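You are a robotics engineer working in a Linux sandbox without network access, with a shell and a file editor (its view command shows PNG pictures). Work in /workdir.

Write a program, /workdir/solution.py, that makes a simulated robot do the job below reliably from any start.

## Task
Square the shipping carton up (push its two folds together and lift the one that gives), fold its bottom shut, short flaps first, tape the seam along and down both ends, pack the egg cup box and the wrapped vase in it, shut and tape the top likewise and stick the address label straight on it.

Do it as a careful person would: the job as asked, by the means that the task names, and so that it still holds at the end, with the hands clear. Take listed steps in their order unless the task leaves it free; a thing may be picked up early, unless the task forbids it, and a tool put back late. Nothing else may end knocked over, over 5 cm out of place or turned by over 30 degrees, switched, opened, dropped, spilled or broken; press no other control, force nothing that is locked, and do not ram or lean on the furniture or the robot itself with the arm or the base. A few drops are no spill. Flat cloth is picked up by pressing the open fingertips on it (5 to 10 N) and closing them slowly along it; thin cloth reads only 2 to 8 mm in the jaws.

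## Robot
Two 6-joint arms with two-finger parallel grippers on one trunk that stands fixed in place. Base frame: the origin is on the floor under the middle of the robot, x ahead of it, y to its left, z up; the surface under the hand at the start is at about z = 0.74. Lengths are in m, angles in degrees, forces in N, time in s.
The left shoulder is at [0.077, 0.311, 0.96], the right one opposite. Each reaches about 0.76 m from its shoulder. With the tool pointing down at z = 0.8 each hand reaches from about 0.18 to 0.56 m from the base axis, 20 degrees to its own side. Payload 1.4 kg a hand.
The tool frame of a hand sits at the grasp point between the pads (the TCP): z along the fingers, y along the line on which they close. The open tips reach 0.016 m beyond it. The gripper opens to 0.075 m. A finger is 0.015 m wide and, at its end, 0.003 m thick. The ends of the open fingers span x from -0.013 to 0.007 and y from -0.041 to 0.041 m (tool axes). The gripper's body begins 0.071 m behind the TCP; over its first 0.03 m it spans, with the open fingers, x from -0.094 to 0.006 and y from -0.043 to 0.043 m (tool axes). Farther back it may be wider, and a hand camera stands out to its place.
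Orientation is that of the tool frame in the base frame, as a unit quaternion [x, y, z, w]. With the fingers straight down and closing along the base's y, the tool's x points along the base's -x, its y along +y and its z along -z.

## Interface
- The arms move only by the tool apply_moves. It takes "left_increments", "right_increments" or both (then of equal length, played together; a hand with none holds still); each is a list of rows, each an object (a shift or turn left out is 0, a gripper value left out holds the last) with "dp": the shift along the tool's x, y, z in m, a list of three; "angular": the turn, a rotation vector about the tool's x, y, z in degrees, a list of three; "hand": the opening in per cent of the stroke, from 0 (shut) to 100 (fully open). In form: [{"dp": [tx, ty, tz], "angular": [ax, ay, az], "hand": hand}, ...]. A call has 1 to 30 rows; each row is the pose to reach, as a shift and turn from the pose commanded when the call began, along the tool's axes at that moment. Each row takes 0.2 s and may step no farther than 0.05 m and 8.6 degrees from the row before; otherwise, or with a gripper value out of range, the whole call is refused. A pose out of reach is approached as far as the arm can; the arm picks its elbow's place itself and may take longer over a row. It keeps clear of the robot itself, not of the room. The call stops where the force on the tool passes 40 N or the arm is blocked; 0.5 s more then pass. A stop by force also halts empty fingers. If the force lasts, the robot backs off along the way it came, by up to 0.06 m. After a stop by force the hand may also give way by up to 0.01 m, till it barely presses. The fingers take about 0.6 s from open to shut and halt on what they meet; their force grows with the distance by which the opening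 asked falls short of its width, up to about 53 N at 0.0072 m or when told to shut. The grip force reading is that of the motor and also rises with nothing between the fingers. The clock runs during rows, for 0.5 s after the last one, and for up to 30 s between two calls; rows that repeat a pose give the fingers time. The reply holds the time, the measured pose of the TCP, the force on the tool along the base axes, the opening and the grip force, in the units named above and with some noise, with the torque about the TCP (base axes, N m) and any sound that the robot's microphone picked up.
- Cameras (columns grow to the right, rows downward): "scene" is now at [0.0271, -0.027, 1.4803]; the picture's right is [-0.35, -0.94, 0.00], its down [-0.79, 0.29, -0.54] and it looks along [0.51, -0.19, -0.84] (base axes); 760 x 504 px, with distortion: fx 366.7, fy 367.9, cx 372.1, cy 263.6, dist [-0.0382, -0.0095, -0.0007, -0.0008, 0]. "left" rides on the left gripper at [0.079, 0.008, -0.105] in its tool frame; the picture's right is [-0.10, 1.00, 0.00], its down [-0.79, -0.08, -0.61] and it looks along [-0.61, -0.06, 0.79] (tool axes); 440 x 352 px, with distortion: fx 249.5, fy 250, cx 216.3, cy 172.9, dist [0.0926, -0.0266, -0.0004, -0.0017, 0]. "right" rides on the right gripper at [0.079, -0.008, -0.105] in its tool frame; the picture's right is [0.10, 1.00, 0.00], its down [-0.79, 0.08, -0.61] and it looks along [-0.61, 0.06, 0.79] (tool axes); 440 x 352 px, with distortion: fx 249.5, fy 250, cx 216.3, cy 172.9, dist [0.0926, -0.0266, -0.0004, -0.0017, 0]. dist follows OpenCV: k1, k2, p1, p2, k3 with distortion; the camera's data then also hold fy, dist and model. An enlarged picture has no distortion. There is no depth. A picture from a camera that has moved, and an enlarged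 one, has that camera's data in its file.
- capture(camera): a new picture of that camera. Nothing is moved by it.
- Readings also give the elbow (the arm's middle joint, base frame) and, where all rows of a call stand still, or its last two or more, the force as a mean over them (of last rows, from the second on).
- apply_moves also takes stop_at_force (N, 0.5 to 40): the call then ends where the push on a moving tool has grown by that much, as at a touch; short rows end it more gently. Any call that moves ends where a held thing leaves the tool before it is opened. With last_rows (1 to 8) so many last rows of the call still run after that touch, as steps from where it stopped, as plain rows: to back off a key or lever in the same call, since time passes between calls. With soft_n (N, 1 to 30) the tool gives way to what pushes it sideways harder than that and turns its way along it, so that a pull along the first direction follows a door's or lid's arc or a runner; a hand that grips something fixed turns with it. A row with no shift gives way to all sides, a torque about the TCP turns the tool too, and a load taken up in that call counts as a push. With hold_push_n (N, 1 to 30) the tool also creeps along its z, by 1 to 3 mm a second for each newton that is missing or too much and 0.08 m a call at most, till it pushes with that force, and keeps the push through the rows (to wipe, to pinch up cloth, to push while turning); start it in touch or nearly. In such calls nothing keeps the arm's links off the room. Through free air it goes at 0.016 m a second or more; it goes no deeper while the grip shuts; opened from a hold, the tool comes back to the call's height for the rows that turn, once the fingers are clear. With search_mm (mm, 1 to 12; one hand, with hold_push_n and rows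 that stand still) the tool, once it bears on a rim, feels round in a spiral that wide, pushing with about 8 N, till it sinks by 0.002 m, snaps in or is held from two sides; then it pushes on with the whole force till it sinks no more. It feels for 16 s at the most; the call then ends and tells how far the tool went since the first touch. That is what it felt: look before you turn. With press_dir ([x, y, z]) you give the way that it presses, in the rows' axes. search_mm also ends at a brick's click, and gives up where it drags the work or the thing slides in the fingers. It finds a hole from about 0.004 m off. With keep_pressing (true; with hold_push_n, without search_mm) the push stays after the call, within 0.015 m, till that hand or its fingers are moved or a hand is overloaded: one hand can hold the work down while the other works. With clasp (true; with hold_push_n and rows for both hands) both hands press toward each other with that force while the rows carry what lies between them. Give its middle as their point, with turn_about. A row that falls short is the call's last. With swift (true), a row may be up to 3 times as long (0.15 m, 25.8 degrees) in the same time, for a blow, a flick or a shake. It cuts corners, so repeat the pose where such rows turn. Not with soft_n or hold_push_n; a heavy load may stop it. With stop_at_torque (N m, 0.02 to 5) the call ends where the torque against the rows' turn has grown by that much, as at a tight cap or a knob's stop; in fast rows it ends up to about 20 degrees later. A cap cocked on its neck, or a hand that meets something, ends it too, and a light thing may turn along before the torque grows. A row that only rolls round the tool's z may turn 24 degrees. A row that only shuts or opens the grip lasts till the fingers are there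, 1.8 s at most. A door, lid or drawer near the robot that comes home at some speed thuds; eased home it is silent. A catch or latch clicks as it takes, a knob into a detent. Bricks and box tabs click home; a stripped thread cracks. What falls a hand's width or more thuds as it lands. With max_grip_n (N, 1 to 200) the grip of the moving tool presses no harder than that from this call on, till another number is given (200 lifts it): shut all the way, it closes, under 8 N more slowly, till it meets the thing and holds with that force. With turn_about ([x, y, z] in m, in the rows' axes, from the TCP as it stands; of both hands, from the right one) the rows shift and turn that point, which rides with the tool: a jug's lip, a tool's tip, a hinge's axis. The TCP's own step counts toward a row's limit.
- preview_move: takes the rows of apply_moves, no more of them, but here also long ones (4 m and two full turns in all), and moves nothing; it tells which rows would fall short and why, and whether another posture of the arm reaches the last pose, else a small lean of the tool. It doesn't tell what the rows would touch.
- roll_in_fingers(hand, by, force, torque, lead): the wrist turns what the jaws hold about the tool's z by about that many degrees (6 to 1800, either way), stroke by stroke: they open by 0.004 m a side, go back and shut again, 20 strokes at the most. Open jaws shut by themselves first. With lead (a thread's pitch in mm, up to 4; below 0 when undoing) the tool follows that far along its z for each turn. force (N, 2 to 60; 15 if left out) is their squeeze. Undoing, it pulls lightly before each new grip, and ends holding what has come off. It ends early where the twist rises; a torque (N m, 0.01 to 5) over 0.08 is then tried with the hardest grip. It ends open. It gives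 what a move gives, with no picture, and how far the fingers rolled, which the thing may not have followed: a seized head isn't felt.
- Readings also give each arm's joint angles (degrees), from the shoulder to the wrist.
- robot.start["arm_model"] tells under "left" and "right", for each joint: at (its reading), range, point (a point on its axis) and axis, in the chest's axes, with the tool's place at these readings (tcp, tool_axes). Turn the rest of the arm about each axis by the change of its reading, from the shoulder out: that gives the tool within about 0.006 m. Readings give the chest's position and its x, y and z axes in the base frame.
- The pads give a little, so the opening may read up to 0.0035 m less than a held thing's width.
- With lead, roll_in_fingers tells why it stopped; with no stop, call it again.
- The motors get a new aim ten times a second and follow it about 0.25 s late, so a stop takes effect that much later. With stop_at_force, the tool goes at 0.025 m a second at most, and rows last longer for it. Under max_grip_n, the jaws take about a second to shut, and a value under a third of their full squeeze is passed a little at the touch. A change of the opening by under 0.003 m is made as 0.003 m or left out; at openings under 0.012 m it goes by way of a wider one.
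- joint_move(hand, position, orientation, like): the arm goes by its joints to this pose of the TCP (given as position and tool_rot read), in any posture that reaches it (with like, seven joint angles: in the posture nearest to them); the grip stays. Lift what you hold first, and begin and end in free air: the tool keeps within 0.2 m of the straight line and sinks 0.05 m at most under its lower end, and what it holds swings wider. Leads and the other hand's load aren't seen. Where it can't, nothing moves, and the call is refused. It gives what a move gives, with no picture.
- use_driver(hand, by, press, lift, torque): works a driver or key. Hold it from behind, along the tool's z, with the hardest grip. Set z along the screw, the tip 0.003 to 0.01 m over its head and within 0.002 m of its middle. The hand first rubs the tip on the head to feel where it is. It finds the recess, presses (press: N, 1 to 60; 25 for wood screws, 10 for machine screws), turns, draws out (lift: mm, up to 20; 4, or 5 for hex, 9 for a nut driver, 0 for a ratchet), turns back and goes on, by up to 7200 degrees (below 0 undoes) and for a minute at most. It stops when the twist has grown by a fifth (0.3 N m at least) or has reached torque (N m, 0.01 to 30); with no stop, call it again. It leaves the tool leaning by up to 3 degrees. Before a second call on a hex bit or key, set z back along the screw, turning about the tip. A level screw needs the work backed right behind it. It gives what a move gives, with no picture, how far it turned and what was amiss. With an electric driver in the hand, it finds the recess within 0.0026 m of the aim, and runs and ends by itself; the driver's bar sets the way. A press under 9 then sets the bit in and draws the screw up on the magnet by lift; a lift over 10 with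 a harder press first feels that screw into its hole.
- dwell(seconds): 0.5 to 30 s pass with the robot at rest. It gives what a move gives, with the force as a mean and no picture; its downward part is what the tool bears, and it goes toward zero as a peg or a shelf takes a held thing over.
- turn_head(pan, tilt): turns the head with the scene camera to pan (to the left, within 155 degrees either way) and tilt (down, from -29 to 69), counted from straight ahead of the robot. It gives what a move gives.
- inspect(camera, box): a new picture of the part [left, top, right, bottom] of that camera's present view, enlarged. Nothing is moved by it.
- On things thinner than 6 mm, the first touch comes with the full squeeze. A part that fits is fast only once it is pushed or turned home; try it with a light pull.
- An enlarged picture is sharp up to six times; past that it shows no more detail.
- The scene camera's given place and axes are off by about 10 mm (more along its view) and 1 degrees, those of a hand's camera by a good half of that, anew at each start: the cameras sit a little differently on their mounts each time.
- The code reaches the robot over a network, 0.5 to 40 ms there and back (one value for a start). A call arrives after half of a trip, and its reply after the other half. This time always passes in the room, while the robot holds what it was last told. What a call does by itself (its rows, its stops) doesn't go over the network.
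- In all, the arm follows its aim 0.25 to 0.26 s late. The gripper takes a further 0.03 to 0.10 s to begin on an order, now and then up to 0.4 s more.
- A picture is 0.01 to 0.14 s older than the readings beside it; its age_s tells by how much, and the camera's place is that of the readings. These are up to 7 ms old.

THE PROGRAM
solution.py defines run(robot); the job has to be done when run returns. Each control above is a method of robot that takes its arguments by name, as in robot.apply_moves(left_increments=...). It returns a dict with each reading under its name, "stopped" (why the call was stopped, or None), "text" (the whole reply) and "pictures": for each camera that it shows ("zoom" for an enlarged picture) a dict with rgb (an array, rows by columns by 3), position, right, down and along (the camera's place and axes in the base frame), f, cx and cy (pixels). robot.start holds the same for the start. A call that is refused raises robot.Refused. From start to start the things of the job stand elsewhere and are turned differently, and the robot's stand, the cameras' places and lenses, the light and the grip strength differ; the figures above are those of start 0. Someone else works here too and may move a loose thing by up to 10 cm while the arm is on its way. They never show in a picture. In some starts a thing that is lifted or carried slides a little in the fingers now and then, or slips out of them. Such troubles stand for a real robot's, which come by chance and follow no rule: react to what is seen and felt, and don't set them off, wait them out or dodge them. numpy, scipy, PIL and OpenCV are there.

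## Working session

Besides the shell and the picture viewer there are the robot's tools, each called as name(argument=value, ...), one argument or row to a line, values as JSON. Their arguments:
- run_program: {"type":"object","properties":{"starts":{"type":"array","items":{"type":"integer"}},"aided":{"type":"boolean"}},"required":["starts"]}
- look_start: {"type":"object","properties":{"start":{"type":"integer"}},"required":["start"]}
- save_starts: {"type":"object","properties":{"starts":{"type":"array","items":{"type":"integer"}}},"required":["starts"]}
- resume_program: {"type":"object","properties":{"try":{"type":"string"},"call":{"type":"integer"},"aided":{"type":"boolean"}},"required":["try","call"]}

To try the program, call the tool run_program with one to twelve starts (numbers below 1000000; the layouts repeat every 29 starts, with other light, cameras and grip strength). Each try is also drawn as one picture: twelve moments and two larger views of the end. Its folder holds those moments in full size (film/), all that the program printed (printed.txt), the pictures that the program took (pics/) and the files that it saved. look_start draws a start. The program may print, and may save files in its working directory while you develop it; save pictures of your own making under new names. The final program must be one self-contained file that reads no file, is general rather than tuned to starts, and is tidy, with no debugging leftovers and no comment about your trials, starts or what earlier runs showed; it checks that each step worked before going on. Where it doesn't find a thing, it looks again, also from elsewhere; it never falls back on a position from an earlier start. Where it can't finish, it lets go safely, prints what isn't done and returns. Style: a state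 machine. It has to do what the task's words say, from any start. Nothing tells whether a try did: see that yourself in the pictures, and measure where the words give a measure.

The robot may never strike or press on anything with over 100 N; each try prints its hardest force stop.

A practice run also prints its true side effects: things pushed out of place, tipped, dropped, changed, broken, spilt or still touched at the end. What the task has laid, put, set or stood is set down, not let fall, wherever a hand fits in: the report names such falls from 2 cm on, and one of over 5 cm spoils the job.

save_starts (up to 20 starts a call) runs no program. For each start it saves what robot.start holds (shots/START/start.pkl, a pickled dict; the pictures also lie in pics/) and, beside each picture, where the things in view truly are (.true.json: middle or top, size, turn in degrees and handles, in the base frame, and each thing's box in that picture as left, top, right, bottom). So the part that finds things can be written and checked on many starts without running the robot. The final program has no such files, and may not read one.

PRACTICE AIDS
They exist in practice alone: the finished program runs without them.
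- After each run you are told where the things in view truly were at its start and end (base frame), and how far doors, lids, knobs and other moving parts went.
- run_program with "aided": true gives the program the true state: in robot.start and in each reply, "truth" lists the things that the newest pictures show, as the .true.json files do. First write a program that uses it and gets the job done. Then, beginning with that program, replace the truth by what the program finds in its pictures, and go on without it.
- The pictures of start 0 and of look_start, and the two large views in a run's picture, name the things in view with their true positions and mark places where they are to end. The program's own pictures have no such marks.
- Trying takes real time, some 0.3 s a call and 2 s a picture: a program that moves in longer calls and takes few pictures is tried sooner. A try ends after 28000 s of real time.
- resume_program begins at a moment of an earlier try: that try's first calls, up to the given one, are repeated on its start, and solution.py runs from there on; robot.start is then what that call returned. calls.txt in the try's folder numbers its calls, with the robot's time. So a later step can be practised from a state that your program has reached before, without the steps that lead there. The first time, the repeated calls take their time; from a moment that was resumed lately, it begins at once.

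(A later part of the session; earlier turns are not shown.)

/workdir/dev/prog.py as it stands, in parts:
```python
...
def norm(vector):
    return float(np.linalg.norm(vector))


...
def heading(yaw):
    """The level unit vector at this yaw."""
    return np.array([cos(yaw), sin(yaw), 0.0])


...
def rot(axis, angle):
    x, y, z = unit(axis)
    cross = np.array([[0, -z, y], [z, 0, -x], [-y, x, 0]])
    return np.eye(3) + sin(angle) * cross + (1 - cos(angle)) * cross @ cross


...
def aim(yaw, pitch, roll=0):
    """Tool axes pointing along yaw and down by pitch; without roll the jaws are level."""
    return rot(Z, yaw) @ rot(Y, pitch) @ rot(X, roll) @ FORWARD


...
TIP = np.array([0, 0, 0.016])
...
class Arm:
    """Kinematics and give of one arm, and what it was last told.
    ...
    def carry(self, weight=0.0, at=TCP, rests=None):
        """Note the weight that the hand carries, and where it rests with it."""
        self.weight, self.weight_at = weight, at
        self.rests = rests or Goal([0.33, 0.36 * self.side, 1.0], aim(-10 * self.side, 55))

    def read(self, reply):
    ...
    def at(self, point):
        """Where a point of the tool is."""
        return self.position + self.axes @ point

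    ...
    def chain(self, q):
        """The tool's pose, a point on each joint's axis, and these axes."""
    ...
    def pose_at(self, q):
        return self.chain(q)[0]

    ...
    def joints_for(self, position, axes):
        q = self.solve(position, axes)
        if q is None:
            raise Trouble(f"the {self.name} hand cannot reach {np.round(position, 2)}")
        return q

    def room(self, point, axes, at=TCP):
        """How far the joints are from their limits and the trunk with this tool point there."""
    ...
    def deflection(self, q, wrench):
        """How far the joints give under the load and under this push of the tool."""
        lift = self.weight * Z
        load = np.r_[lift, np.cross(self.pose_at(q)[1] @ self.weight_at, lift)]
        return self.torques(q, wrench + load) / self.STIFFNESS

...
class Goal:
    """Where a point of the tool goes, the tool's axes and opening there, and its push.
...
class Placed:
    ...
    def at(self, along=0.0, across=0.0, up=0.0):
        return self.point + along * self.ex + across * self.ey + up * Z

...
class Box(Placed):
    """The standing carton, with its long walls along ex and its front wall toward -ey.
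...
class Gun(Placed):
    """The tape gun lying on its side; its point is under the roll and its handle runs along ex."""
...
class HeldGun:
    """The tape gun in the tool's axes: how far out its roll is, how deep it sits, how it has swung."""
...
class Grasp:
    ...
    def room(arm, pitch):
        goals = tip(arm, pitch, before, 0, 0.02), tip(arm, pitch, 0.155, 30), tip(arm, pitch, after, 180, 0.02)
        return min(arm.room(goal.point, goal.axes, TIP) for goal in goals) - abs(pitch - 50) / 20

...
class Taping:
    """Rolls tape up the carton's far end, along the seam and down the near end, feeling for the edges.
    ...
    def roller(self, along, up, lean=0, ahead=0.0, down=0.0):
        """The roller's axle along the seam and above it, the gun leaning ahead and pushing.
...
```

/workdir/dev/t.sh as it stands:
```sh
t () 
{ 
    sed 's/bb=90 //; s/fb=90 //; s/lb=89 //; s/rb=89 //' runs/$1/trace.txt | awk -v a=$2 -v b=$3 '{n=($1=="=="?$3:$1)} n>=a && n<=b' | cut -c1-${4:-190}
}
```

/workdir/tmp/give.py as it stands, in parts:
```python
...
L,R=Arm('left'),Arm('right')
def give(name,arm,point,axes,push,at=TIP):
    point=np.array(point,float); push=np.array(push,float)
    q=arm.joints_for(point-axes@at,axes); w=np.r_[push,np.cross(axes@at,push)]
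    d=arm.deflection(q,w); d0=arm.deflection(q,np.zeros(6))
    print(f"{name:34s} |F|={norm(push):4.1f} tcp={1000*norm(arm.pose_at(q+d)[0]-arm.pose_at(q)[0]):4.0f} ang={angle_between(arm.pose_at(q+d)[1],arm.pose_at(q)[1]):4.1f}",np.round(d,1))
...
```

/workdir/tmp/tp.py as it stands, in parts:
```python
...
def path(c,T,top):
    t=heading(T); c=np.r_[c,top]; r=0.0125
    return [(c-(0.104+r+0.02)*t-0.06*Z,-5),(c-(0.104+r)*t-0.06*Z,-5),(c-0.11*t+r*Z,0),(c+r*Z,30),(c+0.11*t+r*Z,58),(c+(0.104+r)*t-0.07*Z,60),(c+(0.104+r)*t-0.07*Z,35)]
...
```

```bash
cd /workdir; for d in runs/11[2-9]_start*; do if grep -q "^== TAPE_DOWN " $d/trace.txt 2>/dev/null; then echo "#### $d"; awk '/^== TAPE_DOWN /{p=1; n++} /^== CHECK/{p=0} p&&n==1' $d/trace.txt | cut -c1-110 | head -16; fi; done | grep -v "119_start19" | head -90
```

```text
#### runs/113_start0
== TAPE_DOWN 349
350 roll:1813 | r [0.348,0.037,0.902] d[5,-2,10] r2 F[-4,2,-2] w21.8 ~rip
351 roll:1813 | r [0.349,0.038,0.887] d[6,-1,9] r2 F[-4,1,-2] w21.8
352 roll:1813 | r [0.347,0.034,0.864] d[3,-5,1] r1 F[-5,0,-3] w21.8 ~rip
353 roll:1813 | r [0.345,0.032,0.848] d[2,-7,-2] r1 F[-5,0,-3] w21.8
354 roll:1813 | r [0.347,0.036,0.838] d[3,-3,3] r1 F[-5,2,-3] w21.8
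355 roll:1813 | r [0.352,0.034,0.837] d[4,-3,-1] r1 F[-5,1,-6] w21.8
356 roll:1813 | r [0.352,0.035,0.839] d[4,-3,1] r1 F[-4,2,-5] w21.8
357 roll:1813 | r [0.353,0.039,0.847] d[6,1,9] r2 F[-6,2,-4] w21.8 ~snap
358 down_the_end:1907 | r [0.31,0.054,0.845] d[-1,1,-3] r1 F[0,0,-5] w21.8
#### runs/117_start4
== TAPE_DOWN 316
317 roll:1829 | r [0.339,0.035,0.891] d[2,-6,2] r1 F[-3,1,-3] w21.8
318 roll:1829 | r [0.342,0.04,0.883] d[5,-1,8] r1 F[-4,0,-2] w21.8
319 roll:1829 | r [0.34,0.036,0.861] d[3,-5,0] r1 F[-3,-1,-3] w21.8
320 roll:1829 | r [0.34,0.036,0.861] d[3,-4,0] r1 F[-4,0,-5] w21.8
321 roll:1829 | r [0.341,0.038,0.878] d[4,-3,3] r1 F[-2,1,-6] w21.8
322 roll:1829 | r [0.34,0.037,0.889] d[3,-4,-1] r1 F[-3,1,-6] w21.8
323 roll:1829 | r [0.34,0.037,0.896] d[3,-3,-1] r1 F[-3,1,-5] w21.8
324 roll:1829 | r [0.34,0.036,0.891] d[3,-4,2] r1 F[-2,1,-3] w21.8
325 roll:1829 | r [0.339,0.035,0.877] d[2,-6,2] r1 F[-3,0,-2] w21.8 ~rip
326 roll:1829 | r [0.34,0.036,0.862] d[3,-5,1] r1 F[-4,-1,-3] w21.8 ~rip
327 roll:1829 | r [0.34,0.036,0.855] d[3,-4,2] r1 F[-5,0,-3] w21.8
328 roll:1829 | r [0.34,0.036,0.846] d[3,-4,0] r1 F[-3,0,-2] w21.8
329 roll:1829 | r [0.34,0.036,0.841] d[3,-4,2] r1 F[-3,-1,-3] w21.8
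330 roll:1829 | r [0.344,0.035,0.842] d[3,-3,1] r1 F[-4,2,-5] w21.8
331 roll:1829 | r [0.345,0.036,0.843] d[4,-2,2] r1 F[-4,2,-6] w21.8
== TAPE_DOWN 361
362 roll:1871 | r [0.348,0.039,0.898] d[2,-6,3] r1 F[-4,1,-3] w22.0
363 roll:1871 | r [0.349,0.043,0.886] d[4,-2,5] r1 F[-4,2,-2] w22.0
364 roll:1871 | r [0.348,0.041,0.869] d[3,-4,2] r1 F[-4,1,-4] w22.0
365 roll:1871 | r [0.348,0.041,0.868] d[3,-4,2] r1 F[-3,1,-3] w22.0
366 roll:1871 | r [0.349,0.042,0.881] d[4,-3,0] r1 F[-2,3,-6] w22.0
367 roll:1871 | r [0.349,0.04,0.894] d[4,-4,0] r1 F[-2,4,-4] w22.0
368 roll:1871 | r [0.348,0.039,0.903] d[3,-6,0] r1 F[-2,2,-5] w22.0
369 roll:1871 | r [0.348,0.039,0.897] d[3,-6,2] r1 F[-3,1,-3] w22.0
370 roll:1871 | r [0.349,0.041,0.884] d[4,-3,4] r1 F[-3,2,-2] w22.0
371 roll:1871 | r [0.348,0.041,0.867] d[3,-4,1] r1 F[-4,1,-4] w22.0
372 roll:1871 | r [0.348,0.039,0.859] d[3,-5,1] r1 F[-4,-1,-2] w22.0
373 roll:1871 | r [0.347,0.039,0.852] d[2,-6,0] r1 F[-4,0,-3] w22.0
374 roll:1871 | r [0.348,0.04,0.847] d[3,-5,2] r1 F[-4,-1,-4] w22.0
375 roll:1871 | r [0.352,0.041,0.845] d[3,-2,-1] r1 F[-4,1,-7] w22.0
376 roll:1871 | r [0.352,0.042,0.847] d[3,-1,0] r1 F[-5,1,-5] w22.0
#### runs/119_start23
== TAPE_DOWN 371
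372 roll:1871 | r [0.342,0.029,0.899] d[4,-12,4] r2 F[-3,3,-4] w21.9
373 roll:1871 | r [0.343,0.032,0.887] d[6,-9,6] r2 F[-4,0,-4] w21.9
374 roll:1871 | r [0.343,0.031,0.87] d[5,-10,3] r2 F[-3,-1,-4] w21.9
375 roll:1871 | r [0.343,0.031,0.87] d[5,-10,3] r2 F[-4,-2,-4] w21.9
376 roll:1871 | r [0.342,0.03,0.88] d[5,-11,-1] r2 F[-2,1,-6] w21.9
377 roll:1871 | r [0.343,0.033,0.896] d[6,-8,1] r1 F[-2,1,-5] w21.9
378 roll:1871 | r [0.343,0.032,0.906] d[6,-9,3] r2 F[-1,1,-5] w21.9
379 roll:1871 | r [0.343,0.032,0.904] d[6,-9,9] r2 F[-2,0,-4] w21.9
380 roll:1871 | r [0.342,0.03,0.885] d[5,-11,4] r3 F[-4,1,-3] w21.9
381 roll:1871 | r [0.343,0.031,0.871] d[5,-9,4] r2 F[-4,0,-3] w21.9
382 roll:1871 | r [0.343,0.032,0.862] d[6,-9,3] r2 F[-4,0,-3] w21.9
383 roll:1871 | r [0.343,0.031,0.855] d[5,-10,3] r2 F[-3,-1,-4] w21.9
384 roll:1871 | r [0.342,0.031,0.846] d[5,-10,1] r2 F[-4,-1,-4] w21.9
385 roll:1871 | r [0.35,0.033,0.848] d[4,-4,1] r1 F[-4,2,-6] w21.9
386 roll:1871 | r [0.349,0.034,0.849] d[4,-3,3] r1 F[-3,1,-6] w21.9
#### runs/119_start8
== TAPE_DOWN 365
366 roll:1871 | r [0.34,0.033,0.896] d[4,-8,3] r2 F[-4,2,-3] w21.8 ~rip
367 roll:1871 | r [0.341,0.036,0.886] d[5,-5,6] r2 F[-6,1,-2] w21.8
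368 roll:1871 | r [0.343,0.034,0.871] d[7,-7,5] r2 F[-4,0,-3] w21.8
369 roll:1871 | r [0.341,0.032,0.859] d[5,-9,1] r2 F[-4,0,-3] w21.8
370 roll:1871 | r [0.341,0.032,0.851] d[5,-10,0] r2 F[-5,-1,-2] w21.8
371 roll:1871 | r [0.341,0.032,0.845] d[5,-9,1] r2 F[-4,-2,-4] w21.8
372 roll:1871 | r [0.347,0.034,0.846] d[3,-3,1] r1 F[-5,2,-5] w21.8
373 roll:1871 | r [0.347,0.036,0.847] d[3,-2,2] r1 F[-3,2,-5] w21.8
374 roll:1871 | r [0.35,0.038,0.853] d[6,0,8] r2 F[-5,1,-5] w21.8 ~snap
375 down_the_end:1973 | r [0.303,0.053,0.849] d[-4,-2,-6] r1 F[0,1,-5] w21.8
```

```bash
cd /workdir; cat > tmp/give2.py <<'E'
exec(open('tmp/give.py').read().split("for n,p0")[0])
b=Box(0.445,-0.005,-24,0.179)
for h in (0.179,0.11):
  for F,B in((12,0),(11,3)):
   for yaw in (-40,-60,-75):
    for pitch in (48,56,64):
     along=0.04
     try: give(f'h{h} {F} back {B} yaw {yaw} pitch {pitch} room {L.room(b.at(along,0.02,h),aim(-24+yaw,pitch),TIP):.0f}',L,b.at(along,0.02,h),aim(-24+yaw,pitch),-F*Z-B*b.ex)
     except Trouble as t: print(t)
give('hold14 +3',L,b.at(-0.05,0,0.179),aim(-24,56),-14*Z+3*b.ex)
E
python3 tmp/give2.py; grep -n "other arm" runs/119_start23/texts.txt | cut -c1-330 | head -5; . dev/t.sh; t 119_start23 302 330 150
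```

```text
h0.179 12 back 0 yaw -40 pitch 48 room 39 |F|=12.0 tcp=  84 ang=15.8 [0.  4.3 3.2 8.1 2.8 0. ]
h0.179 12 back 0 yaw -40 pitch 56 room 38 |F|=12.0 tcp=  74 ang=13.8 [ 0.   4.3  3.   6.3  2.1 -0. ]
h0.179 12 back 0 yaw -40 pitch 64 room 25 |F|=12.0 tcp=  62 ang=11.5 [ 0.   4.3  2.7  4.3  1.3 -0. ]
h0.179 12 back 0 yaw -60 pitch 48 room 41 |F|=12.0 tcp=  72 ang=13.6 [0.  4.3 2.9 5.6 4.6 0. ]
h0.179 12 back 0 yaw -60 pitch 56 room 29 |F|=12.0 tcp=  65 ang=12.0 [ 0.   4.3  2.7  4.5  3.4 -0. ]
h0.179 12 back 0 yaw -60 pitch 64 room 11 |F|=12.0 tcp=  57 ang=10.2 [0.  4.3 2.5 3.2 2.1 0. ]
h0.179 12 back 0 yaw -75 pitch 48 room 20 |F|=12.0 tcp=  63 ang=11.4 [0.  4.3 2.5 3.1 5.7 0. ]
h0.179 12 back 0 yaw -75 pitch 56 room 8 |F|=12.0 tcp=  58 ang=10.2 [0.  4.3 2.4 2.6 4.1 0. ]
the left hand cannot reach [0.49 0.   0.93]
h0.179 11 back 3 yaw -40 pitch 48 room 39 |F|=11.4 tcp=  95 ang=19.0 [-0.2  4.1  3.5 11.3  1.7 -0.5]
h0.179 11 back 3 yaw -40 pitch 56 room 38 |F|=11.4 tcp=  84 ang=17.4 [-0.2  4.1  3.2  9.9  1.2 -0.5]
h0.179 11 back 3 yaw -40 pitch 64 room 25 |F|=11.4 tcp=  72 ang=15.4 [-0.2  4.1  2.9  8.2  0.6 -0.5]
h0.179 11 back 3 yaw -60 pitch 48 room 41 |F|=11.4 tcp=  81 ang=17.0 [-0.2  4.   3.2  9.1  3.5 -0.7]
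h0.179 11 back 3 yaw -60 pitch 56 room 29 |F|=11.4 tcp=  74 ang=15.8 [-0.2  4.1  3.   8.3  2.5 -0.7]
h0.179 11 back 3 yaw -60 pitch 64 room 11 |F|=11.4 tcp=  65 ang=14.3 [-0.2  4.1  2.7  7.2  1.4 -0.7]
h0.179 11 back 3 yaw -75 pitch 48 room 20 |F|=11.4 tcp=  69 ang=14.9 [-0.2  4.   2.8  6.9  4.8 -0.7]
h0.179 11 back 3 yaw -75 pitch 56 room 8 |F|=11.4 tcp=  64 ang=14.1 [-0.2  4.   2.6  6.6  3.3 -0.7]
the left hand cannot reach [0.49 0.   0.93]
h0.11 12 back 0 yaw -40 pitch 48 room 39 |F|=12.0 tcp=  87 ang=15.7 [ 0.   4.3  3.   8.1  2.8 -0. ]
h0.11 12 back 0 yaw -40 pitch 56 room 38 |F|=12.0 tcp=  77 ang=13.7 [0.  4.3 2.9 6.3 2.1 0. ]
h0.11 12 back 0 yaw -40 pitch 64 room 36 |F|=12.0 tcp=  67 ang=11.4 [ 0.   4.3  2.7  4.3  1.3 -0. ]
h0.11 12 back 0 yaw -60 pitch 48 room 42 |F|=12.0 tcp=  76 ang=13.5 [0.  4.3 2.8 5.6 4.6 0. ]
h0.11 12 back 0 yaw -60 pitch 56 room 40 |F|=12.0 tcp=  69 ang=12.0 [ 0.   4.3  2.7  4.5  3.4 -0. ]
h0.11 12 back 0 yaw -60 pitch 64 room 30 |F|=12.0 tcp=  62 ang=10.3 [0.  4.3 2.6 3.2 2.1 0. ]
h0.11 12 back 0 yaw -75 pitch 48 room 35 |F|=12.0 tcp=  67 ang=11.4 [ 0.   4.3  2.5  3.1  5.7 -0. ]
h0.11 12 back 0 yaw -75 pitch 56 room 28 |F|=12.0 tcp=  62 ang=10.3 [0.  4.3 2.5 2.6 4.1 0. ]
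h0.11 12 back 0 yaw -75 pitch 64 room 19 |F|=12.0 tcp=  57 ang= 9.1 [0.  4.3 2.4 2.  2.5 0. ]
h0.11 11 back 3 yaw -40 pitch 48 room 39 |F|=11.4 tcp= 100 ang=19.2 [-0.2  4.2  3.4 11.3  1.7 -0.5]
h0.11 11 back 3 yaw -40 pitch 56 room 38 |F|=11.4 tcp=  91 ang=17.6 [-0.2  4.2  3.3  9.9  1.2 -0.5]
h0.11 11 back 3 yaw -40 pitch 64 room 36 |F|=11.4 tcp=  80 ang=15.7 [-0.2  4.2  3.1  8.2  0.6 -0.5]
h0.11 11 back 3 yaw -60 pitch 48 room 42 |F|=11.4 tcp=  87 ang=17.2 [-0.2  4.2  3.2  9.1  3.5 -0.7]
h0.11 11 back 3 yaw -60 pitch 56 room 40 |F|=11.4 tcp=  81 ang=16.0 [-0.2  4.2  3.1  8.3  2.5 -0.7]
h0.11 11 back 3 yaw -60 pitch 64 room 30 |F|=11.4 tcp=  74 ang=14.6 [-0.2  4.2  2.9  7.2  1.4 -0.7]
h0.11 11 back 3 yaw -75 pitch 48 room 35 |F|=11.4 tcp=  76 ang=15.1 [-0.2  4.2  2.9  6.9  4.8 -0.7]
h0.11 11 back 3 yaw -75 pitch 56 room 28 |F|=11.4 tcp=  72 ang=14.4 [-0.2  4.2  2.9  6.6  3.3 -0.7]
h0.11 11 back 3 yaw -75 pitch 64 room 19 |F|=11.4 tcp=  68 ang=13.5 [-0.2  4.2  2.7  6.2  1.8 -0.7]
hold14 +3                          |F|=14.3 tcp=  62 ang=11.3 [ 0.3  4.2  2.9  4.3 -0.6 -0. ]
27:387 right hand out of reach, approached as far as the arm can: row 3 (row 3: the arm would meet the other arm; short by 0.006 m and 1.0 degrees)
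== TAKE_GUN 302
303 look_at_gun:2279 | r [0.207,-0.56,0.996] d[-3,0,-4] r1 F[-2,1,-1] w0.0
305 measure_gun ([0.643, -0.254], -82) err [-7.0, 4.0] -0.3
305 find_gun ([0.643, -0.254], -82) err [-7.0, 4.0] -0.3
306 look_at_gun:2284 | r [0.33,-0.361,1.001] d[0,-1,1] r0 F[1,-1,1] w0.0
307 lift_gun:1781 | r [0.621,-0.355,0.827] d[-4,-3,-4] r2 F[-3,0,-1] w74.4
308 measure_gun ([0.651, -0.248], -83) err [-0.0, 10.0] -1.5
309 lift_gun:1783 | r [0.651,-0.349,0.763] d[-4,0,-1] r1 F[-4,0,1] w74.4
310 lift_gun:1784 | r [0.678,-0.347,0.801] d[1,-2,4] r1 F[-2,1,0] w74.4
311 lift_gun:1784 | r [0.679,-0.345,0.801] d[2,1,3] r1 F[-3,1,1] w74.4
312 lift_gun:1784 | r [0.678,-0.345,0.796] d[1,1,-2] r0 F[-4,1,1] w74.4
313 lift_gun:1785 | r [0.659,-0.348,0.744] d[-1,0,-1] r0 F[-2,0,1] w74.4
314 lift_gun:1785 | r [0.671,-0.347,0.745] d[1,0,2] r1 F[-4,0,0] w74.4
315 lift_gun:1785 | r [0.681,-0.345,0.742] d[1,0,1] r0 F[-5,2,1] w74.4
316 lift_gun:1786 | r [0.685,-0.344,0.742] d[5,1,1] r1 F[3,-1,4] w41.7
317 lift_gun:1788 | r [0.692,-0.343,0.766] d[4,1,0] r1 F[2,0,3] w36.3
318 lift_gun:1794 | r [0.676,-0.347,0.827] d[13,0,-10] r2 F[7,-1,-6] w21.9
319 lift_gun:1800 | r [0.629,-0.356,0.912] d[11,-3,-4] r2 F[5,-1,-3] w21.9
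320 lift_gun:1801 | r [0.499,-0.25,1.042] d[-1,0,-8] r2 F[2,0,-4] w21.9
== SET_GUN 322
323 find_box ([0.444, -0.007], -24) skew -3 flaps [91.0, 91.0, 54.0, 53.0] err [-3.0, -0.0] 0.1 bb=53 fb=53 lb=90 lw=87 rb=90 front [0.414, -0.071, 0.
324 hold:1885 | l [0.397,0.012,0.994] d[-1,-2,-3] r1 F[-1,1,-1] w45.3
325 hold:1886 | l [0.396,0.016,0.963] d[-2,2,1] r1 F[0,-1,2] w45.3
326 hold:1889 | l [0.4,0.014,0.922] d[2,1,0] r1 F[-1,0,18] w44.7
327 approach:1902 | r [0.584,-0.069,0.959] d[-1,2,-1] r0 F[-4,-1,-6] w21.9
328 gun_in_hand False [  0.105  -0.014 -20.436]true out 0.097 deep -0.011 swing -21
329 find_the_end:1907 | r [0.569,-0.067,0.87] d[-7,0,-2] r1 F[-5,0,-6] w21.9
330 find_the_end:1908 | r [0.615,-0.072,1.077] d[0,-2,0] r1 F[-5,-2,-7] w21.9
```

```bash
cd /workdir; for d in runs/11[2-9]_start*; do grep -h -A12 "lift_gun.*w4[01]\.[0-9]" $d/trace.txt 2>/dev/null | grep -E "lift_gun.*w(4[01]|3[0-9]|2[0-9])\.|gun_in_hand" | grep -v "r \[0.49\|r \[0.50" | cut -c1-100 | sed "s/^/${d#runs/} /"; done | cut -c1-125
```

```text
116_start0 583 lift_gun:1732 | r [0.588,-0.452,0.741] d[3,1,0] r1 F[4,-1,4] w41.4
116_start0 584 lift_gun:1734 | r [0.597,-0.45,0.765] d[2,1,0] r1 F[2,0,4] w35.1
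116_start0 585 lift_gun:1740 | r [0.571,-0.455,0.827] d[0,4,-9] r1 F[4,-1,-4] w21.8
116_start0 586 lift_gun:1746 | r [0.528,-0.472,0.906] d[0,0,-9] r1 F[2,-1,-4] w21.8
116_start0 587 lift_gun:1747 | r [0.5,-0.251,1.044] d[0,-1,-6] r2 F[2,-1,-4] w21.8
116_start0 596 gun_in_hand False [ 0.09  -0.014  3.56 ]true out 0.087 deep -0.008 swing 4
119_start19 304 lift_gun:1786 | r [0.658,-0.496,0.744] d[4,-1,3] r0 F[0,-2,7] w41.4
119_start19 305 lift_gun:1788 | r [0.666,-0.498,0.77] d[4,-2,4] r1 F[1,-2,6] w34.6
119_start19 306 lift_gun:1794 | r [0.641,-0.486,0.821] d[3,4,-15] r2 F[4,-1,-4] w22.0
119_start19 307 lift_gun:1800 | r [0.601,-0.474,0.904] d[6,2,-12] r1 F[3,-1,-3] w22.0
119_start19 308 lift_gun:1801 | r [0.5,-0.251,1.045] d[0,-1,-5] r1 F[2,-1,-4] w22.0
119_start19 648 lift_gun:1786 | r [0.664,-0.488,0.744] d[6,-3,3] r1 F[2,-2,5] w41.4
119_start19 649 lift_gun:1788 | r [0.671,-0.491,0.769] d[4,-3,3] r1 F[2,-2,4] w35.6
119_start19 650 lift_gun:1794 | r [0.644,-0.479,0.822] d[2,0,-14] r1 F[5,-2,-5] w22.0
119_start19 651 lift_gun:1800 | r [0.605,-0.465,0.906] d[5,1,-10] r1 F[3,-1,-3] w22.0
119_start19 652 lift_gun:1801 | r [0.5,-0.251,1.045] d[0,-1,-5] r1 F[3,0,-4] w22.0
119_start19 661 gun_in_hand False [ 0.097 -0.013  3.236]true out 0.095 deep -0.009 swing 4
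119_start23 316 lift_gun:1786 | r [0.685,-0.344,0.742] d[5,1,1] r1 F[3,-1,4] w41.7
119_start23 317 lift_gun:1788 | r [0.692,-0.343,0.766] d[4,1,0] r1 F[2,0,3] w36.3
119_start23 318 lift_gun:1794 | r [0.676,-0.347,0.827] d[13,0,-10] r2 F[7,-1,-6] w21.9
119_start23 319 lift_gun:1800 | r [0.629,-0.356,0.912] d[11,-3,-4] r2 F[5,-1,-3] w21.9
119_start23 328 gun_in_hand False [  0.105  -0.014 -20.436]true out 0.097 deep -0.011 swing -21
119_start8 312 lift_gun:1786 | r [0.701,-0.382,0.742] d[5,-2,1] r1 F[4,-1,4] w41.9
119_start8 313 lift_gun:1788 | r [0.708,-0.384,0.766] d[4,-1,0] r1 F[2,0,3] w36.0
119_start8 314 lift_gun:1794 | r [0.676,-0.377,0.818] d[-4,-2,-18] r2 F[4,-1,-5] w21.8
119_start8 315 lift_gun:1800 | r [0.638,-0.364,0.905] d[0,-3,-11] r1 F[4,-1,-3] w21.8
119_start8 325 gun_in_hand False [ 0.102 -0.012 -4.328]true out 0.096 deep -0.008 swing -4
119_start8 587 lift_gun:1786 | r [0.699,-0.381,0.742] d[5,-3,0] r1 F[4,-1,4] w41.2
119_start8 588 lift_gun:1788 | r [0.706,-0.384,0.766] d[3,-2,0] r1 F[4,0,3] w35.6
119_start8 589 lift_gun:1794 | r [0.679,-0.376,0.824] d[0,-3,-12] r2 F[4,-1,-3] w22.0
119_start8 590 lift_gun:1800 | r [0.639,-0.362,0.907] d[2,-2,-9] r1 F[3,-1,-3] w22.0
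119_start8 600 gun_in_hand False [ 0.097 -0.012  5.039]true out 0.095 deep -0.008 swing 5
```

```bash
cd /workdir; cat > tmp/clear.py <<'E'
import sys; sys.path.insert(0,'dev')
from prog import *
R=Arm('right')
def gunpts(held):
    P=[Gun.ROLLER+0.0125*heading(a)+z*Z for a in range(0,360,45) for z in(-.028,0,.028)]+[0.055*heading(a)+z*Z for a in range(0,360,20) for z in(-.028,.028)]+[np.array([-.097,.035,z]) for z in(-.028,.028)]
    return held.origin+np.array(P)@held.axes.T
def dist(b,P,h):
    q=(P-b.at(up=h/2))@rot(Z,b.yaw); d=np.abs(q)-(0.102,0.072,h/2)
    return (np.linalg.norm(np.maximum(d,0),axis=1)+np.minimum(d.max(1),0)).min()
def sweep(name,b,held,goals,h):
    qs=[R.joints_for(g.point-g.axes@g.at,g.axes) for g in goals]; out=[]
    for a,c in zip(qs,qs[1:]):
        for t in np.linspace(0,1,9):
            p,ax=R.pose_at(a+t*(c-a)); out.append(dist(b,p+gunpts(held)@ax.T,h))
    print(name,np.round(np.array(out)*1000).astype(int),[round(R.room(g.point,g.axes,g.at)) for g in goals])
class Rg: right=R
rest=Goal(np.array([0.5,-0.25,1.05]),aim(40,0))
if __name__=='__main__':
 for high in (0.179,0.11):
  for sw in (0,-12,12):
    b=Box(0.445,-0.005,-24,high); held=HeldGun(0.1,-0.01,sw); t=Taping(Rg,b,held)
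    sweep(f'off {high} {sw}',b,held,[t.roller(-0.155,0.06,20)[R],rest],high)
    sweep(f'on  {high} {sw}',b,held,[rest,t.roller(0.155,0.04)[R]],high+0.01)
E
python3 tmp/clear.py
```

```text
off 0.179 0 [ 69  32  13  -5 -23 -28   8  48  92] [40, 38]
on  0.179 0 [92 74 60 53 53 52 49 51 49] [38, 30]
off 0.179 -12 [ 69  32  10  -8 -25 -37 -18  13  61] [37, 38]Traceback (most recent call last):
  File "/workdir/tmp/clear.py", line 23, in <module>
    sweep(f'on  {high} {sw}',b,held,[rest,t.roller(0.155,0.04)[R]],high+0.01)
    ~~~~~^^^^^^^^^^^^^^^^^^^^^^^^^^^^^^^^^^^^^^^^^^^^^^^^^^^^^^^^^^^^^^^^^^^^
  File "/workdir/tmp/clear.py", line 11, in sweep
    qs=[R.joints_for(g.point-g.axes@g.at,g.axes) for g in goals]; out=[]
        ~~~~~~~~~~~~^^^^^^^^^^^^^^^^^^^^^^^^^^^^
  File "/workdir/dev/prog.py", line 239, in joints_for
    raise Trouble(f"the {self.name} hand cannot reach {np.round(position, 2)}")
prog.Trouble: the right hand cannot reach [ 0.62 -0.07  1.16]
```

```bash
cd /workdir; cat > tmp/arms.py <<'E'
import sys; sys.path.insert(0,'dev')
from prog import *
L,R=Arm('left'),Arm('right'); R.carry(3.7,np.array([0.085,-0.018,0.005]))
class Rg: right=R; left=L
def cmd(arm,g):
    q=arm.joints_for(g.point-g.axes@g.at,g.axes); return q+arm.deflection(q,np.r_[g.push,np.cross(g.axes@g.at,g.push)])
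def segs(arm,q):
    (p,ax),(_,s,e,w,h,_),_=arm.chain(q)
    return dict(upper=(s,e),fore=(e,w),wr=(w,h),body=(h,p+ax@[-0.044,0,-0.071]),fing=(p-0.071*ax[:,2],p+0.016*ax[:,2]),cam=(p+ax@[0.079,0,-0.105],p+ax@[0,0,-0.1]))
def near(ql,qr):
    t=np.linspace(0,1,21)[:,None]; o=[]
    for a,(p,q) in segs(L,ql).items():
        for b,(r,s) in segs(R,qr).items():
            o.append((round(1000*np.linalg.norm((p+t*(q-p))[:,None]-(r+t*(s-r))[None],axis=2).min()),a,b))
    return sorted(o)[:3]
if __name__=='__main__':
 b=Box(0.455,-0.01,-24,0.179)
 for name,yaw,pitch,F,B in(('old',-40,48,12,0),('new',-60,52,11,3),('new2',-70,48,11,3)):
  g=Goal(b.at(0.04,0.02,b.high),aim(b.yaw+yaw,pitch),0,-F*Z-B*b.ex,TIP); ql=cmd(L,g)
  for sw in (-21,0,10):
    t=Taping(Rg,b,HeldGun(0.1,-0.01,sw))
    for lean,f in((56,7),(44,5),(38,5),(26,5)):
        r=t.roller(-0.115,-0.066,lean,-f)[R]; print(name,sw,lean,f,near(ql,cmd(R,r)),round(R.room(r.point,r.axes,r.at)))
E
python3 tmp/arms.py; grep -n "other arm" runs/*/texts.txt | cut -c1-200 | head; . dev/t.sh; t 119_start23 384 400 150
```

```text
old -21 56 7 [(143, 'fore', 'fing'), (162, 'upper', 'body'), (169, 'cam', 'fing')] 16
old -21 44 5 [(103, 'fore', 'fing'), (134, 'fore', 'body'), (146, 'wr', 'fing')] 24
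old -21 38 5 [(85, 'fore', 'fing'), (122, 'fore', 'body'), (123, 'wr', 'fing')] 29
old -21 26 5 [(54, 'fore', 'fing'), (77, 'wr', 'fing'), (112, 'fore', 'body')] 38
old 0 56 7 [(126, 'fore', 'fing'), (165, 'upper', 'fing'), (178, 'fore', 'body')] 22
old 0 44 5 [(86, 'fore', 'fing'), (147, 'wr', 'fing'), (150, 'fore', 'body')] 30
old 0 38 5 [(68, 'fore', 'fing'), (125, 'wr', 'fing'), (141, 'fore', 'body')] 35
old 0 26 5 [(46, 'fore', 'fing'), (85, 'wr', 'fing'), (133, 'body', 'fing')] 40
old 10 56 7 [(117, 'fore', 'fing'), (154, 'upper', 'fing'), (182, 'fore', 'body')] 21
old 10 44 5 [(80, 'fore', 'fing'), (149, 'upper', 'fing'), (150, 'wr', 'fing')] 28
old 10 38 5 [(65, 'fore', 'fing'), (130, 'wr', 'fing'), (150, 'fore', 'body')] 30
old 10 26 5 [(49, 'fore', 'fing'), (92, 'wr', 'fing'), (143, 'body', 'fing')] 34
new -21 56 7 [(139, 'fore', 'fing'), (146, 'upper', 'body'), (151, 'upper', 'fing')] 16
new -21 44 5 [(103, 'fore', 'fing'), (132, 'fore', 'body'), (135, 'upper', 'body')] 24
new -21 38 5 [(88, 'fore', 'fing'), (125, 'fore', 'body'), (134, 'upper', 'body')] 29
new -21 26 5 [(63, 'fore', 'fing'), (120, 'fore', 'body'), (123, 'wr', 'fing')] 38
new 0 56 7 [(119, 'fore', 'fing'), (128, 'upper', 'fing'), (163, 'upper', 'body')] 22
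new 0 44 5 [(84, 'fore', 'fing'), (113, 'upper', 'fing'), (150, 'fore', 'body')] 30
new 0 38 5 [(71, 'fore', 'fing'), (118, 'upper', 'fing'), (145, 'fore', 'body')] 35
new 0 26 5 [(54, 'fore', 'fing'), (130, 'wr', 'fing'), (141, 'fore', 'body')] 40
new 10 56 7 [(110, 'fore', 'fing'), (117, 'upper', 'fing'), (171, 'upper', 'body')] 21
new 10 44 5 [(79, 'fore', 'fing'), (105, 'upper', 'fing'), (159, 'fore', 'body')] 28
new 10 38 5 [(68, 'fore', 'fing'), (111, 'upper', 'fing'), (154, 'fore', 'body')] 30
new 10 26 5 [(56, 'fore', 'fing'), (136, 'wr', 'fing'), (140, 'upper', 'fing')] 34
new2 -21 56 7 [(135, 'fore', 'fing'), (140, 'upper', 'fing'), (147, 'upper', 'body')] 16
new2 -21 44 5 [(102, 'fore', 'fing'), (123, 'upper', 'fing'), (137, 'upper', 'body')] 24
new2 -21 38 5 [(90, 'fore', 'fing'), (125, 'upper', 'fing'), (133, 'fore', 'body')] 29
new2 -21 26 5 [(71, 'fore', 'fing'), (133, 'fore', 'body'), (142, 'wr', 'fing')] 38
new2 0 56 7 [(115, 'fore', 'fing'), (117, 'upper', 'fing'), (164, 'upper', 'body')] 22
new2 0 44 5 [(84, 'fore', 'fing'), (102, 'upper', 'fing'), (156, 'fore', 'body')] 30
new2 0 38 5 [(74, 'fore', 'fing'), (107, 'upper', 'fing'), (153, 'fore', 'body')] 35
new2 0 26 5 [(65, 'fore', 'fing'), (134, 'upper', 'fing'), (149, 'wr', 'fing')] 40
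new2 10 56 7 [(105, 'fore', 'fing'), (107, 'upper', 'fing'), (171, 'upper', 'body')] 21
new2 10 44 5 [(80, 'fore', 'fing'), (95, 'upper', 'fing'), (165, 'fore', 'body')] 28
new2 10 38 5 [(73, 'fore', 'fing'), (102, 'upper', 'fing'), (163, 'fore', 'body')] 30
new2 10 26 5 [(68, 'fore', 'fing'), (131, 'upper', 'fing'), (156, 'wr', 'fing')] 34
runs/110_start0/texts.txt:28:357 right hand out of reach, approached as far as the arm can: row 1 (row 1: the arm would meet the other arm; short by 0.031 m and 5.0 degrees)
runs/116_start0/texts.txt:28:652 right hand out of reach, approached as far as the arm can: row 2 (row 2: the arm would meet the other arm; short by 0.01 m and 2.0 degrees)
runs/119_start23/texts.txt:27:387 right hand out of reach, approached as far as the arm can: row 3 (row 3: the arm would meet the other arm; short by 0.006 m and 1.0 degrees)
384 roll:1871 | r [0.342,0.031,0.846] d[5,-10,1] r2 F[-4,-1,-4] w21.9
385 roll:1871 | r [0.35,0.033,0.848] d[4,-4,1] r1 F[-4,2,-6] w21.9
386 roll:1871 | r [0.349,0.034,0.849] d[4,-3,3] r1 F[-3,1,-6] w21.9
388 roll:1871 | r [0.341,0.031,0.84] d[-5,-7,-7] r3 F[0,0,-2] w21.9
389 recover:2141 | l [0.485,0.0,0.937] d[2,-1,4] r1 F[-2,1,-1] w0.0 | r [0.257,0.106,1.015] d[-2,0,-2] r1 F[0,1,-3] w21.9
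390 hold_again:1893 | l [0.488,-0.008,0.923] d[1,1,1] r0 F[1,-1,10] w0.0
== TAPE_DOWN 392
393 roll:1871 | r [0.348,0.027,0.896] d[7,-13,1] r3 F[-3,2,-3] w21.9
394 roll:1871 | r [0.348,0.028,0.888] d[8,-11,7] r3 F[-3,0,-4] w21.9
395 roll:1871 | r [0.348,0.026,0.873] d[7,-13,6] r3 F[-4,0,-4] w21.9
396 roll:1871 | r [0.348,0.028,0.872] d[8,-11,5] r2 F[-4,-2,-4] w21.9 ~rip
397 roll:1871 | r [0.348,0.028,0.882] d[8,-12,1] r2 F[-2,1,-6] w21.9
398 roll:1871 | r [0.349,0.029,0.901] d[8,-10,6] r2 F[-2,2,-5] w21.9
399 roll:1871 | r [0.348,0.028,0.905] d[8,-11,2] r2 F[-2,2,-5] w21.9
400 roll:1871 | r [0.347,0.027,0.902] d[7,-13,7] r3 F[-3,-1,-3] w21.9
```

```bash
cd /workdir; for d in runs/116_start0 runs/117_start4 runs/118_start4 runs/119_start19 runs/119_start8 runs/119_start23; do echo "## $d"; awk '/^== /{if(s)print s; s=""; if($2~/SET_GUN|TAPE_|CHECK/) s=$2": "; next} s&&/roll|find_the|up_the|over_the|down_the|lift_off/{ f=""; for(i=1;i<=NF;i++){ if($i~/^F\[/) f=$i}; split($0,a,"~"); split($5,p,","); split(substr(f,3),ff,","); s=s sprintf("%d/%d%s ", (substr(p[3],1,length(p[3])-1))*1000, ff[1], a[2]?"("a[2]")":"")}' $d/trace.txt | grep -v "OVER\|CHECK" | sed 's/rip/R/g; s/snap/S/g; s/, //g' | cut -c1-220; done
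```

```text
## runs/116_start0
SET_GUN2: 801/0 997/4 995/4 997/4 799/6 800/7(R) 
TAPE_UP2: 813/5(R) 825/5 837/3(R) 844/4 859/1(R) 859/3 1056/4 857/3 
TAPE_ALONG2: 856/3 856/2(R) 857/2(R) 856/3(R) 855/2(RR) 854/2(R) 852/1(R) 
TAPE_DOWN2: 824/-5(R) 815/-5 802/-5(R) 781/-5(SR) 767/-5 768/-5 771/-5 779/-6 787/-6 790/-8 792/-10 793/-7 
## runs/117_start4
SET_GUN: 868/1 1077/2 863/6 870/5(R) 
TAPE_UP: 876/4 898/4(R) 908/4 923/0(R) 929/3 921/3 
TAPE_ALONG: 920/3 920/3(R) 920/3(R) 919/2(RR) 919/1(RR) 919/2(R) 918/2(R) 
TAPE_DOWN: 891/-3 883/-4 861/-3 861/-4 878/-2 889/-3 896/-3 891/-2 877/-3(R) 862/-4(R) 855/-5 846/-3 841/-3 842/-4 843/-4 851/-5(S) 849/-1 
SET_GUN2: 799/0 1006/1 1004/3 791/6 799/7(R) 
TAPE_UP2: 811/5(R) 831/4(R) 835/4 854/2 858/3(R) 1061/3 856/2(R) 
TAPE_ALONG2: 855/2 855/2(R) 855/2(R) 855/2(R) 854/0(RR) 853/1(R) 852/1(R) 
TAPE_DOWN2: 824/-5(R) 811/-4 798/-5(R) 787/-4(SR) 790/-4 791/-5 788/-4(S) 800/1 
## runs/118_start4
## runs/119_start19
SET_GUN: 872/1 1083/0 1078/1 855/6 870/7(R) 
TAPE_UP: 878/5(R) 896/5(R) 908/5 923/0(R) 924/3 1137/3 922/2 
TAPE_ALONG: 921/2 921/2(R) 921/3(R) 921/2(RR) 921/1(R) 922/2(RR) 923/1(R) 
TAPE_DOWN: 898/-4 886/-4 869/-4 868/-3 881/-2 894/-2 903/-2 897/-3 884/-3 867/-4 859/-4 852/-4 847/-4 845/-4 847/-5 852/-4(S) 850/1 
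SET_GUN: 859/3 1082/3 869/6 870/6(R) 
TAPE_UP: 880/4 896/3(R) 911/3 921/-1(R) 923/4 1137/3 920/2 
TAPE_ALONG: 919/2 919/3(R) 919/3(R) 920/3(RR) 920/1(RR) 921/2(R) 922/0(R) 
TAPE_DOWN: 901/-4 889/-5(R) 868/-4 859/-4 850/-4 841/-4 842/-4 841/-4 852/-5(S) 847/0 
SET_GUN2: 801/1 1010/1 1008/1 789/6 801/8(RSR) 
TAPE_UP2: 812/6(R) 824/4 839/4(R) 845/5 859/-1(R) 859/3(R) 1063/2 858/2(R) 
TAPE_ALONG2: 857/3 857/2(R) 858/3(R) 857/1(RR) 857/2(R) 858/2(RR) 858/0(R) 
TAPE_DOWN2: 828/-5 816/-5(R) 809/-4(R) 794/-5(SR) 794/-4 795/-4(SRSR) 795/0 
## runs/119_start8
SET_GUN: 872/0 862/6 866/7(R) 
TAPE_UP: 878/4(R) 901/4(R) 909/5 910/4 926/2(R) 928/4 1136/3 925/1(R) 
TAPE_ALONG: 925/2(R) 925/3(R) 925/2 925/2(RR) 924/2(R) 924/2(RR) 923/0(R) 
TAPE_DOWN: 896/-4(R) 886/-6 871/-4 859/-4 851/-5 845/-4 846/-5 847/-3 853/-5(S) 849/0 
SET_GUN2: 800/-1 1010/1 1006/2 791/6 800/6(RSR) 
TAPE_UP2: 814/6(R) 826/5 836/4(R) 844/4 861/1(R) 861/2 1065/3 859/2 
TAPE_ALONG2: 859/2 859/2(R) 859/3(R) 858/2(R) 857/2(RR) 857/2(R) 855/1(R) 
TAPE_DOWN2: 826/-4(R) 814/-5 796/-5(R) 785/-5(SR) 783/-4 785/-5 787/-5(S) 790/0 
## runs/119_start23
SET_GUN: 870/-5 1077/-5 864/7 867/8(R) 
TAPE_UP: 876/4 901/1(R) 916/0 922/-1(R) 922/0 922/2 929/-3 930/4(R) 1136/1 928/2(R) 
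TAPE_ALONG: 928/3 928/3(R) 928/3(R) 928/2(RR) 926/1(R) 925/1(RR) 924/1(R) 
TAPE_DOWN: 899/-3 887/-4 870/-3 870/-4 880/-2 896/-2 906/-1 904/-2 885/-4 871/-4 862/-4 855/-3 846/-4 848/-4 849/-3 840/0 
TAPE_DOWN: 896/-3 888/-3 873/-4 872/-4(R) 882/-2 901/-2 905/-2 902/-3 890/-4(R) 872/-4 865/-3(R) 856/-4 851/-5 848/-6 850/-5 856/-5(S) 839/0 
TAPE_DOWN: 895/-2 888/-1 874/-2 873/-3 883/-2 899/0 907/0 906/-2 889/-2 876/-3 868/-3 858/-2 850/-4 850/-5 851/-4 856/-6 862/-6 866/-6 864/1 
SET_GUN: 
SET_GUN: 
```

```bash
cd /workdir; python3 dev/legs.py 119_start19 119_start8 117_start4 116_start0 2>&1 | tail -12; cat dev/src/40_vision.py
```

```text
119_start19 ck454_LAY_GUN_61 [ 1 10 27 29 29 28 28 26 10  1  1  1  0  0  0 -1 -1 -1 -1 -1]
119_start19 ck720_LAY_GUN2_9 [24 27 30 30 29 29 27 27 27 26 27 26 25 24 22 21 21 35 59 19]
119_start19 ck786_STICK_LABE [18 21 31 31 30 29 28 28 28 28 28 27 27 25 24 22 21 32 61 27]
119_start8 ck385_LAY_GUN_52 [20 22 21 20 20 20 17  5  1  1  0  0  0  0  0  0  0  0  0  0]
119_start8 ck660_LAY_GUN2_8 [27 28 28 27 27 26 26 26 26 26 26 26 25 24 22 20 19 25 58 44]
119_start8 ck715_STICK_LABE [25 26 27 26 25 25 24 24 24 24 24 24 23 21 20 19 18 26 64 32]
117_start4 ck343_LAY_GUN_49 [14 26 28 27 27 27 27 27 27 27 19  2  0  0 -1 -1 -1  0 -1  0]
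117_start4 ck365_LAY_GUN_52 [14 26 28 27 26 27 27 26 27 27 19  3  0  0 -1  0 -1  0 -1 -1]
117_start4 ck620_LAY_GUN2_8 [25 30 30 29 29 28 28 27 26 26 26 26 25 23 21 19 20 37 62 26]
116_start0 ck662_LAY_GUN2_8 [21 27 30 29 30 29 28 29 29 30 29 30 29 27 27 25 24 34 71 29]
116_start0 ck681_LAY_GUN2_8 [21 28 30 29 28 27 27 28 28 28 29 29 28 27 27 26 25 34 71 27]
116_start0 ck733_STICK_LABE [15 29 28 27 28 26 26 26 26 25 25 25 24 24 22 21 19 23 66 46]
# -------------------------------------------------------------------------------------- vision

Colour = collections.namedtuple("Colour", "hue hue_range saturation value")
BROWN = Colour(34, 13, 0.25, 0.1)
PINK = Colour(352, 14, 0.2, 0.5)
MINT = Colour(112, 42, 0.055, 0.6)
RED = Colour(0, 16, 0.4, 0.3)

Fit = collections.namedtuple("Fit", "values fill spill")
Blob = collections.namedtuple("Blob", "centre yaw length width")


def ramp(values):
    return np.clip(values, -1, 1).astype(np.float32)


def disc(radius):
    return cv2.getStructuringElement(cv2.MORPH_ELLIPSE, (2 * int(radius) + 1,) * 2)


def table_grey(rgb):
    """The colour of the bare table in a picture that mostly shows it."""
    pixels = cv2.blur(rgb, (5, 5)).reshape(-1, 3).astype(float)
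    high, low = pixels.max(1), pixels.min(1)
    return np.median(pixels[(high - low < 0.2 * high) & (high > 75) & (high < 215)], axis=0)


class Picture:
    """An undistorted picture with the place of its camera, in colours relative to the table's."""

    def __init__(self, shot, grey, arm=None):
        self.shape, self.arm, self.reading = shot["rgb"].shape[:2], arm, arm and arm.reading
        self.lens = np.array([[shot["f"], 0, shot["cx"]], [0, shot["f"], shot["cy"]], [0, 0, 1]])
        self.given = shot["position"], np.column_stack([shot[name] for name in ("right", "down", "along")])
        self.place(np.zeros(6))
        smooth = cv2.GaussianBlur((shot["rgb"] / grey).astype(np.float32), (0, 0), 0.9)
        self.hue, self.saturation, self.value = cv2.split(cv2.cvtColor(smooth, cv2.COLOR_RGB2HSV))
        self.hidden = np.zeros(self.shape, bool)
        if arm:
            self.hidden = cv2.dilate(((self.black() > 0) & (self.value < 0.45)).astype(np.uint8), disc(2)) > 0

    def place(self, mount):
        """Correct the camera's given pose by its arm's errors and by a shift and turn on its mount."""
        position, axes = self.given
        if self.arm:
            true_position, true_axes = self.arm.true_pose(self.reading)
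            turn = true_axes @ self.arm.read_pose(self.reading[1])[1].T
            position, axes = true_position + turn @ (position - self.reading[0]), turn @ axes
        self.position = position + axes @ mount[:3]
        self.matrix = self.lens @ (axes @ turned(mount[3:])).T

    def project(self, points):
        pixels = (np.asarray(points) - self.position) @ self.matrix.T
        return pixels[..., :2] / np.maximum(pixels[..., 2:], 0.02)

    def on_plane(self, pixels, z):
        rays = np.insert(np.asarray(pixels, float), 2, 1, axis=-1) @ np.linalg.inv(self.matrix).T
        return self.position + rays * (z - self.position[2]) / np.minimum(rays[..., 2:], -1e-3)

    def scale(self, point):
        """Pixels per metre at this point."""
        return self.lens[0, 0] / max((point - self.position) @ self.matrix[2], 0.02)

    def sample(self, image, points):
        pixels = self.project(points).astype(np.float32).reshape(1, -1, 2)
        values = cv2.remap(image, pixels, None, cv2.INTER_LINEAR)
        return values.reshape(np.shape(points)[:-1])

    def outline(self, parts):
        """The mask of a shape made of convex parts, each given by its corners."""
        mask = np.zeros(self.shape, np.uint8)
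        for part in parts:
            corners = np.clip(self.project(part) * 16, -2e5, 2e5).round().astype(np.int32)
            cv2.fillConvexPoly(mask, cv2.convexHull(corners), 1, shift=4)
        return mask

    def hide(self, links):
        """Mark what these rods (end, end, radius) stand before."""
        mask = np.zeros(self.shape, np.uint8)
        for start, end, radius in links:
            for point in np.linspace(start, end, 12):
                if (point - self.position) @ self.matrix[2] > 0.1:
                    cv2.circle(mask, self.project(point).astype(int), int(radius * self.scale(point)), 1, -1)
        self.hidden |= mask > 0

    def borrow(self, matrix, mask):
        """A mask from another picture taken at the same place, as it lies in this one."""
        mapping = self.matrix @ np.linalg.inv(matrix)
        return cv2.warpPerspective(mask.astype(np.uint8), mapping, self.shape[::-1]) > 0

    def coloured(self, colour):
        """From 1 where the colour surely is to -1 where it surely is not; 0 where unseen."""
        off = np.abs(wrap(self.hue - colour.hue))
        score = ramp(np.minimum.reduce([3 - 3 * off / colour.hue_range,
                                        2 * self.saturation / colour.saturation - 2,
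                                        5 * self.value / colour.value - 5]))
        score[self.black() > 0] = -0.3
        score[self.hidden] = 0
        return score

    def black(self):
        return ramp(np.minimum((0.62 - self.value) / 0.1, (0.12 - self.saturation * self.value) / 0.04))

    def white(self):
        score = ramp(np.minimum((self.value - 1.24) / 0.1, (0.2 - self.saturation) / 0.08))
        score[self.hidden] = 0
        return score

    def blobs(self, mask, z):
        """The patches of a mask as rectangles on the level z."""
        outlines, _ = cv2.findContours(mask.astype(np.uint8), cv2.RETR_EXTERNAL, cv2.CHAIN_APPROX_NONE)
        for outline in (outline for outline in outlines if len(outline) > 20):
            points = self.on_plane(outline[:, 0], z)[:, :2].astype(np.float32)
            centre, sides, yaw = cv2.minAreaRect(points)
            yield Blob(at_height(centre, z), yaw + 90 * (sides[1] > sides[0]), max(sides), min(sides))

    def fit(self, score, shape, start, spread, prior=20):
        """The values for which shape(*values) best covers the score map.

        A value that is one spread from its start costs as much as `prior` square millimetres
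        of mismatch.  Also tells how well the shape is filled and how much colour lies round it.
        """
        start, spread = np.asarray(start, float), np.asarray(spread, float)
        scale = self.scale(np.vstack(shape(*start)).mean(0)) / 1000

        def cost(steps):
            covered = self.outline(shape(*(start + steps * spread)))
            return prior * steps @ steps - np.vdot(score, covered.astype(np.float32)) / scale ** 2

        steps = np.zeros(len(start))
        for size in (1.0, -0.4, 0.15):
            simplex = steps + size * np.vstack([np.zeros(len(start)), np.eye(len(start))])
            steps = minimize(cost, steps, method="Nelder-Mead", options={
                "initial_simplex": simplex, "xatol": 0.02, "fatol": 3, "maxfev": 70 * len(start)}).x
        values = start + steps * spread
        inside = self.outline(shape(*values))
        around = cv2.dilate(inside, disc(12 * scale + 2)) > cv2.dilate(inside, disc(3 * scale + 1))
        seen = score != 0
        return Fit(values, *((score[part] > 0).sum() / max((seen & part).sum(), 0.3 * part.sum(), 1)
                             for part in (inside > 0, around)))


def finger_offset(picture, arm):
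    """By how many pixels the shut fingertips lie off their read place, or None if not seen."""
    def wedge(margin):
        return [[arm.at([x, y, z]) for z, xs, half in ((0.016 + margin, (-0.0035, 0.003), 0.003),
                                                       (-0.006, (-0.019, 0.004), 0.008))
                 for x in (xs[0] - margin, xs[1] + margin) for y in (-half - margin, half + margin)]]

    finger, surround = picture.outline(wedge(0)), picture.outline(wedge(0.005))
    behind = picture.outline([[arm.at([x, y, z]) for x in (-0.03, 0.012) for y in (-0.015, 0.015)
                               for z in (-0.006, -0.02)]])
    rim = surround * (1 - finger) * (1 - behind)
    left, top, width, height = cv2.boundingRect(surround)
    if not rim.any():
        return None
    pattern = (finger / finger.sum() - rim / rim.sum())[top:top + height, left:left + width]
    match = cv2.matchTemplate(picture.black(), pattern.astype(np.float32), cv2.TM_CCORR)
    near = cv2.circle(np.zeros(match.shape, np.uint8), (left, top),
                      int((0.02 if picture.arm else 0.05) * picture.scale(arm.at(TIP))), 1, -1)
    _, best, _, place = cv2.minMaxLoc(match, near)
    return np.subtract(place, (left, top)) if best > 1.3 else None
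```

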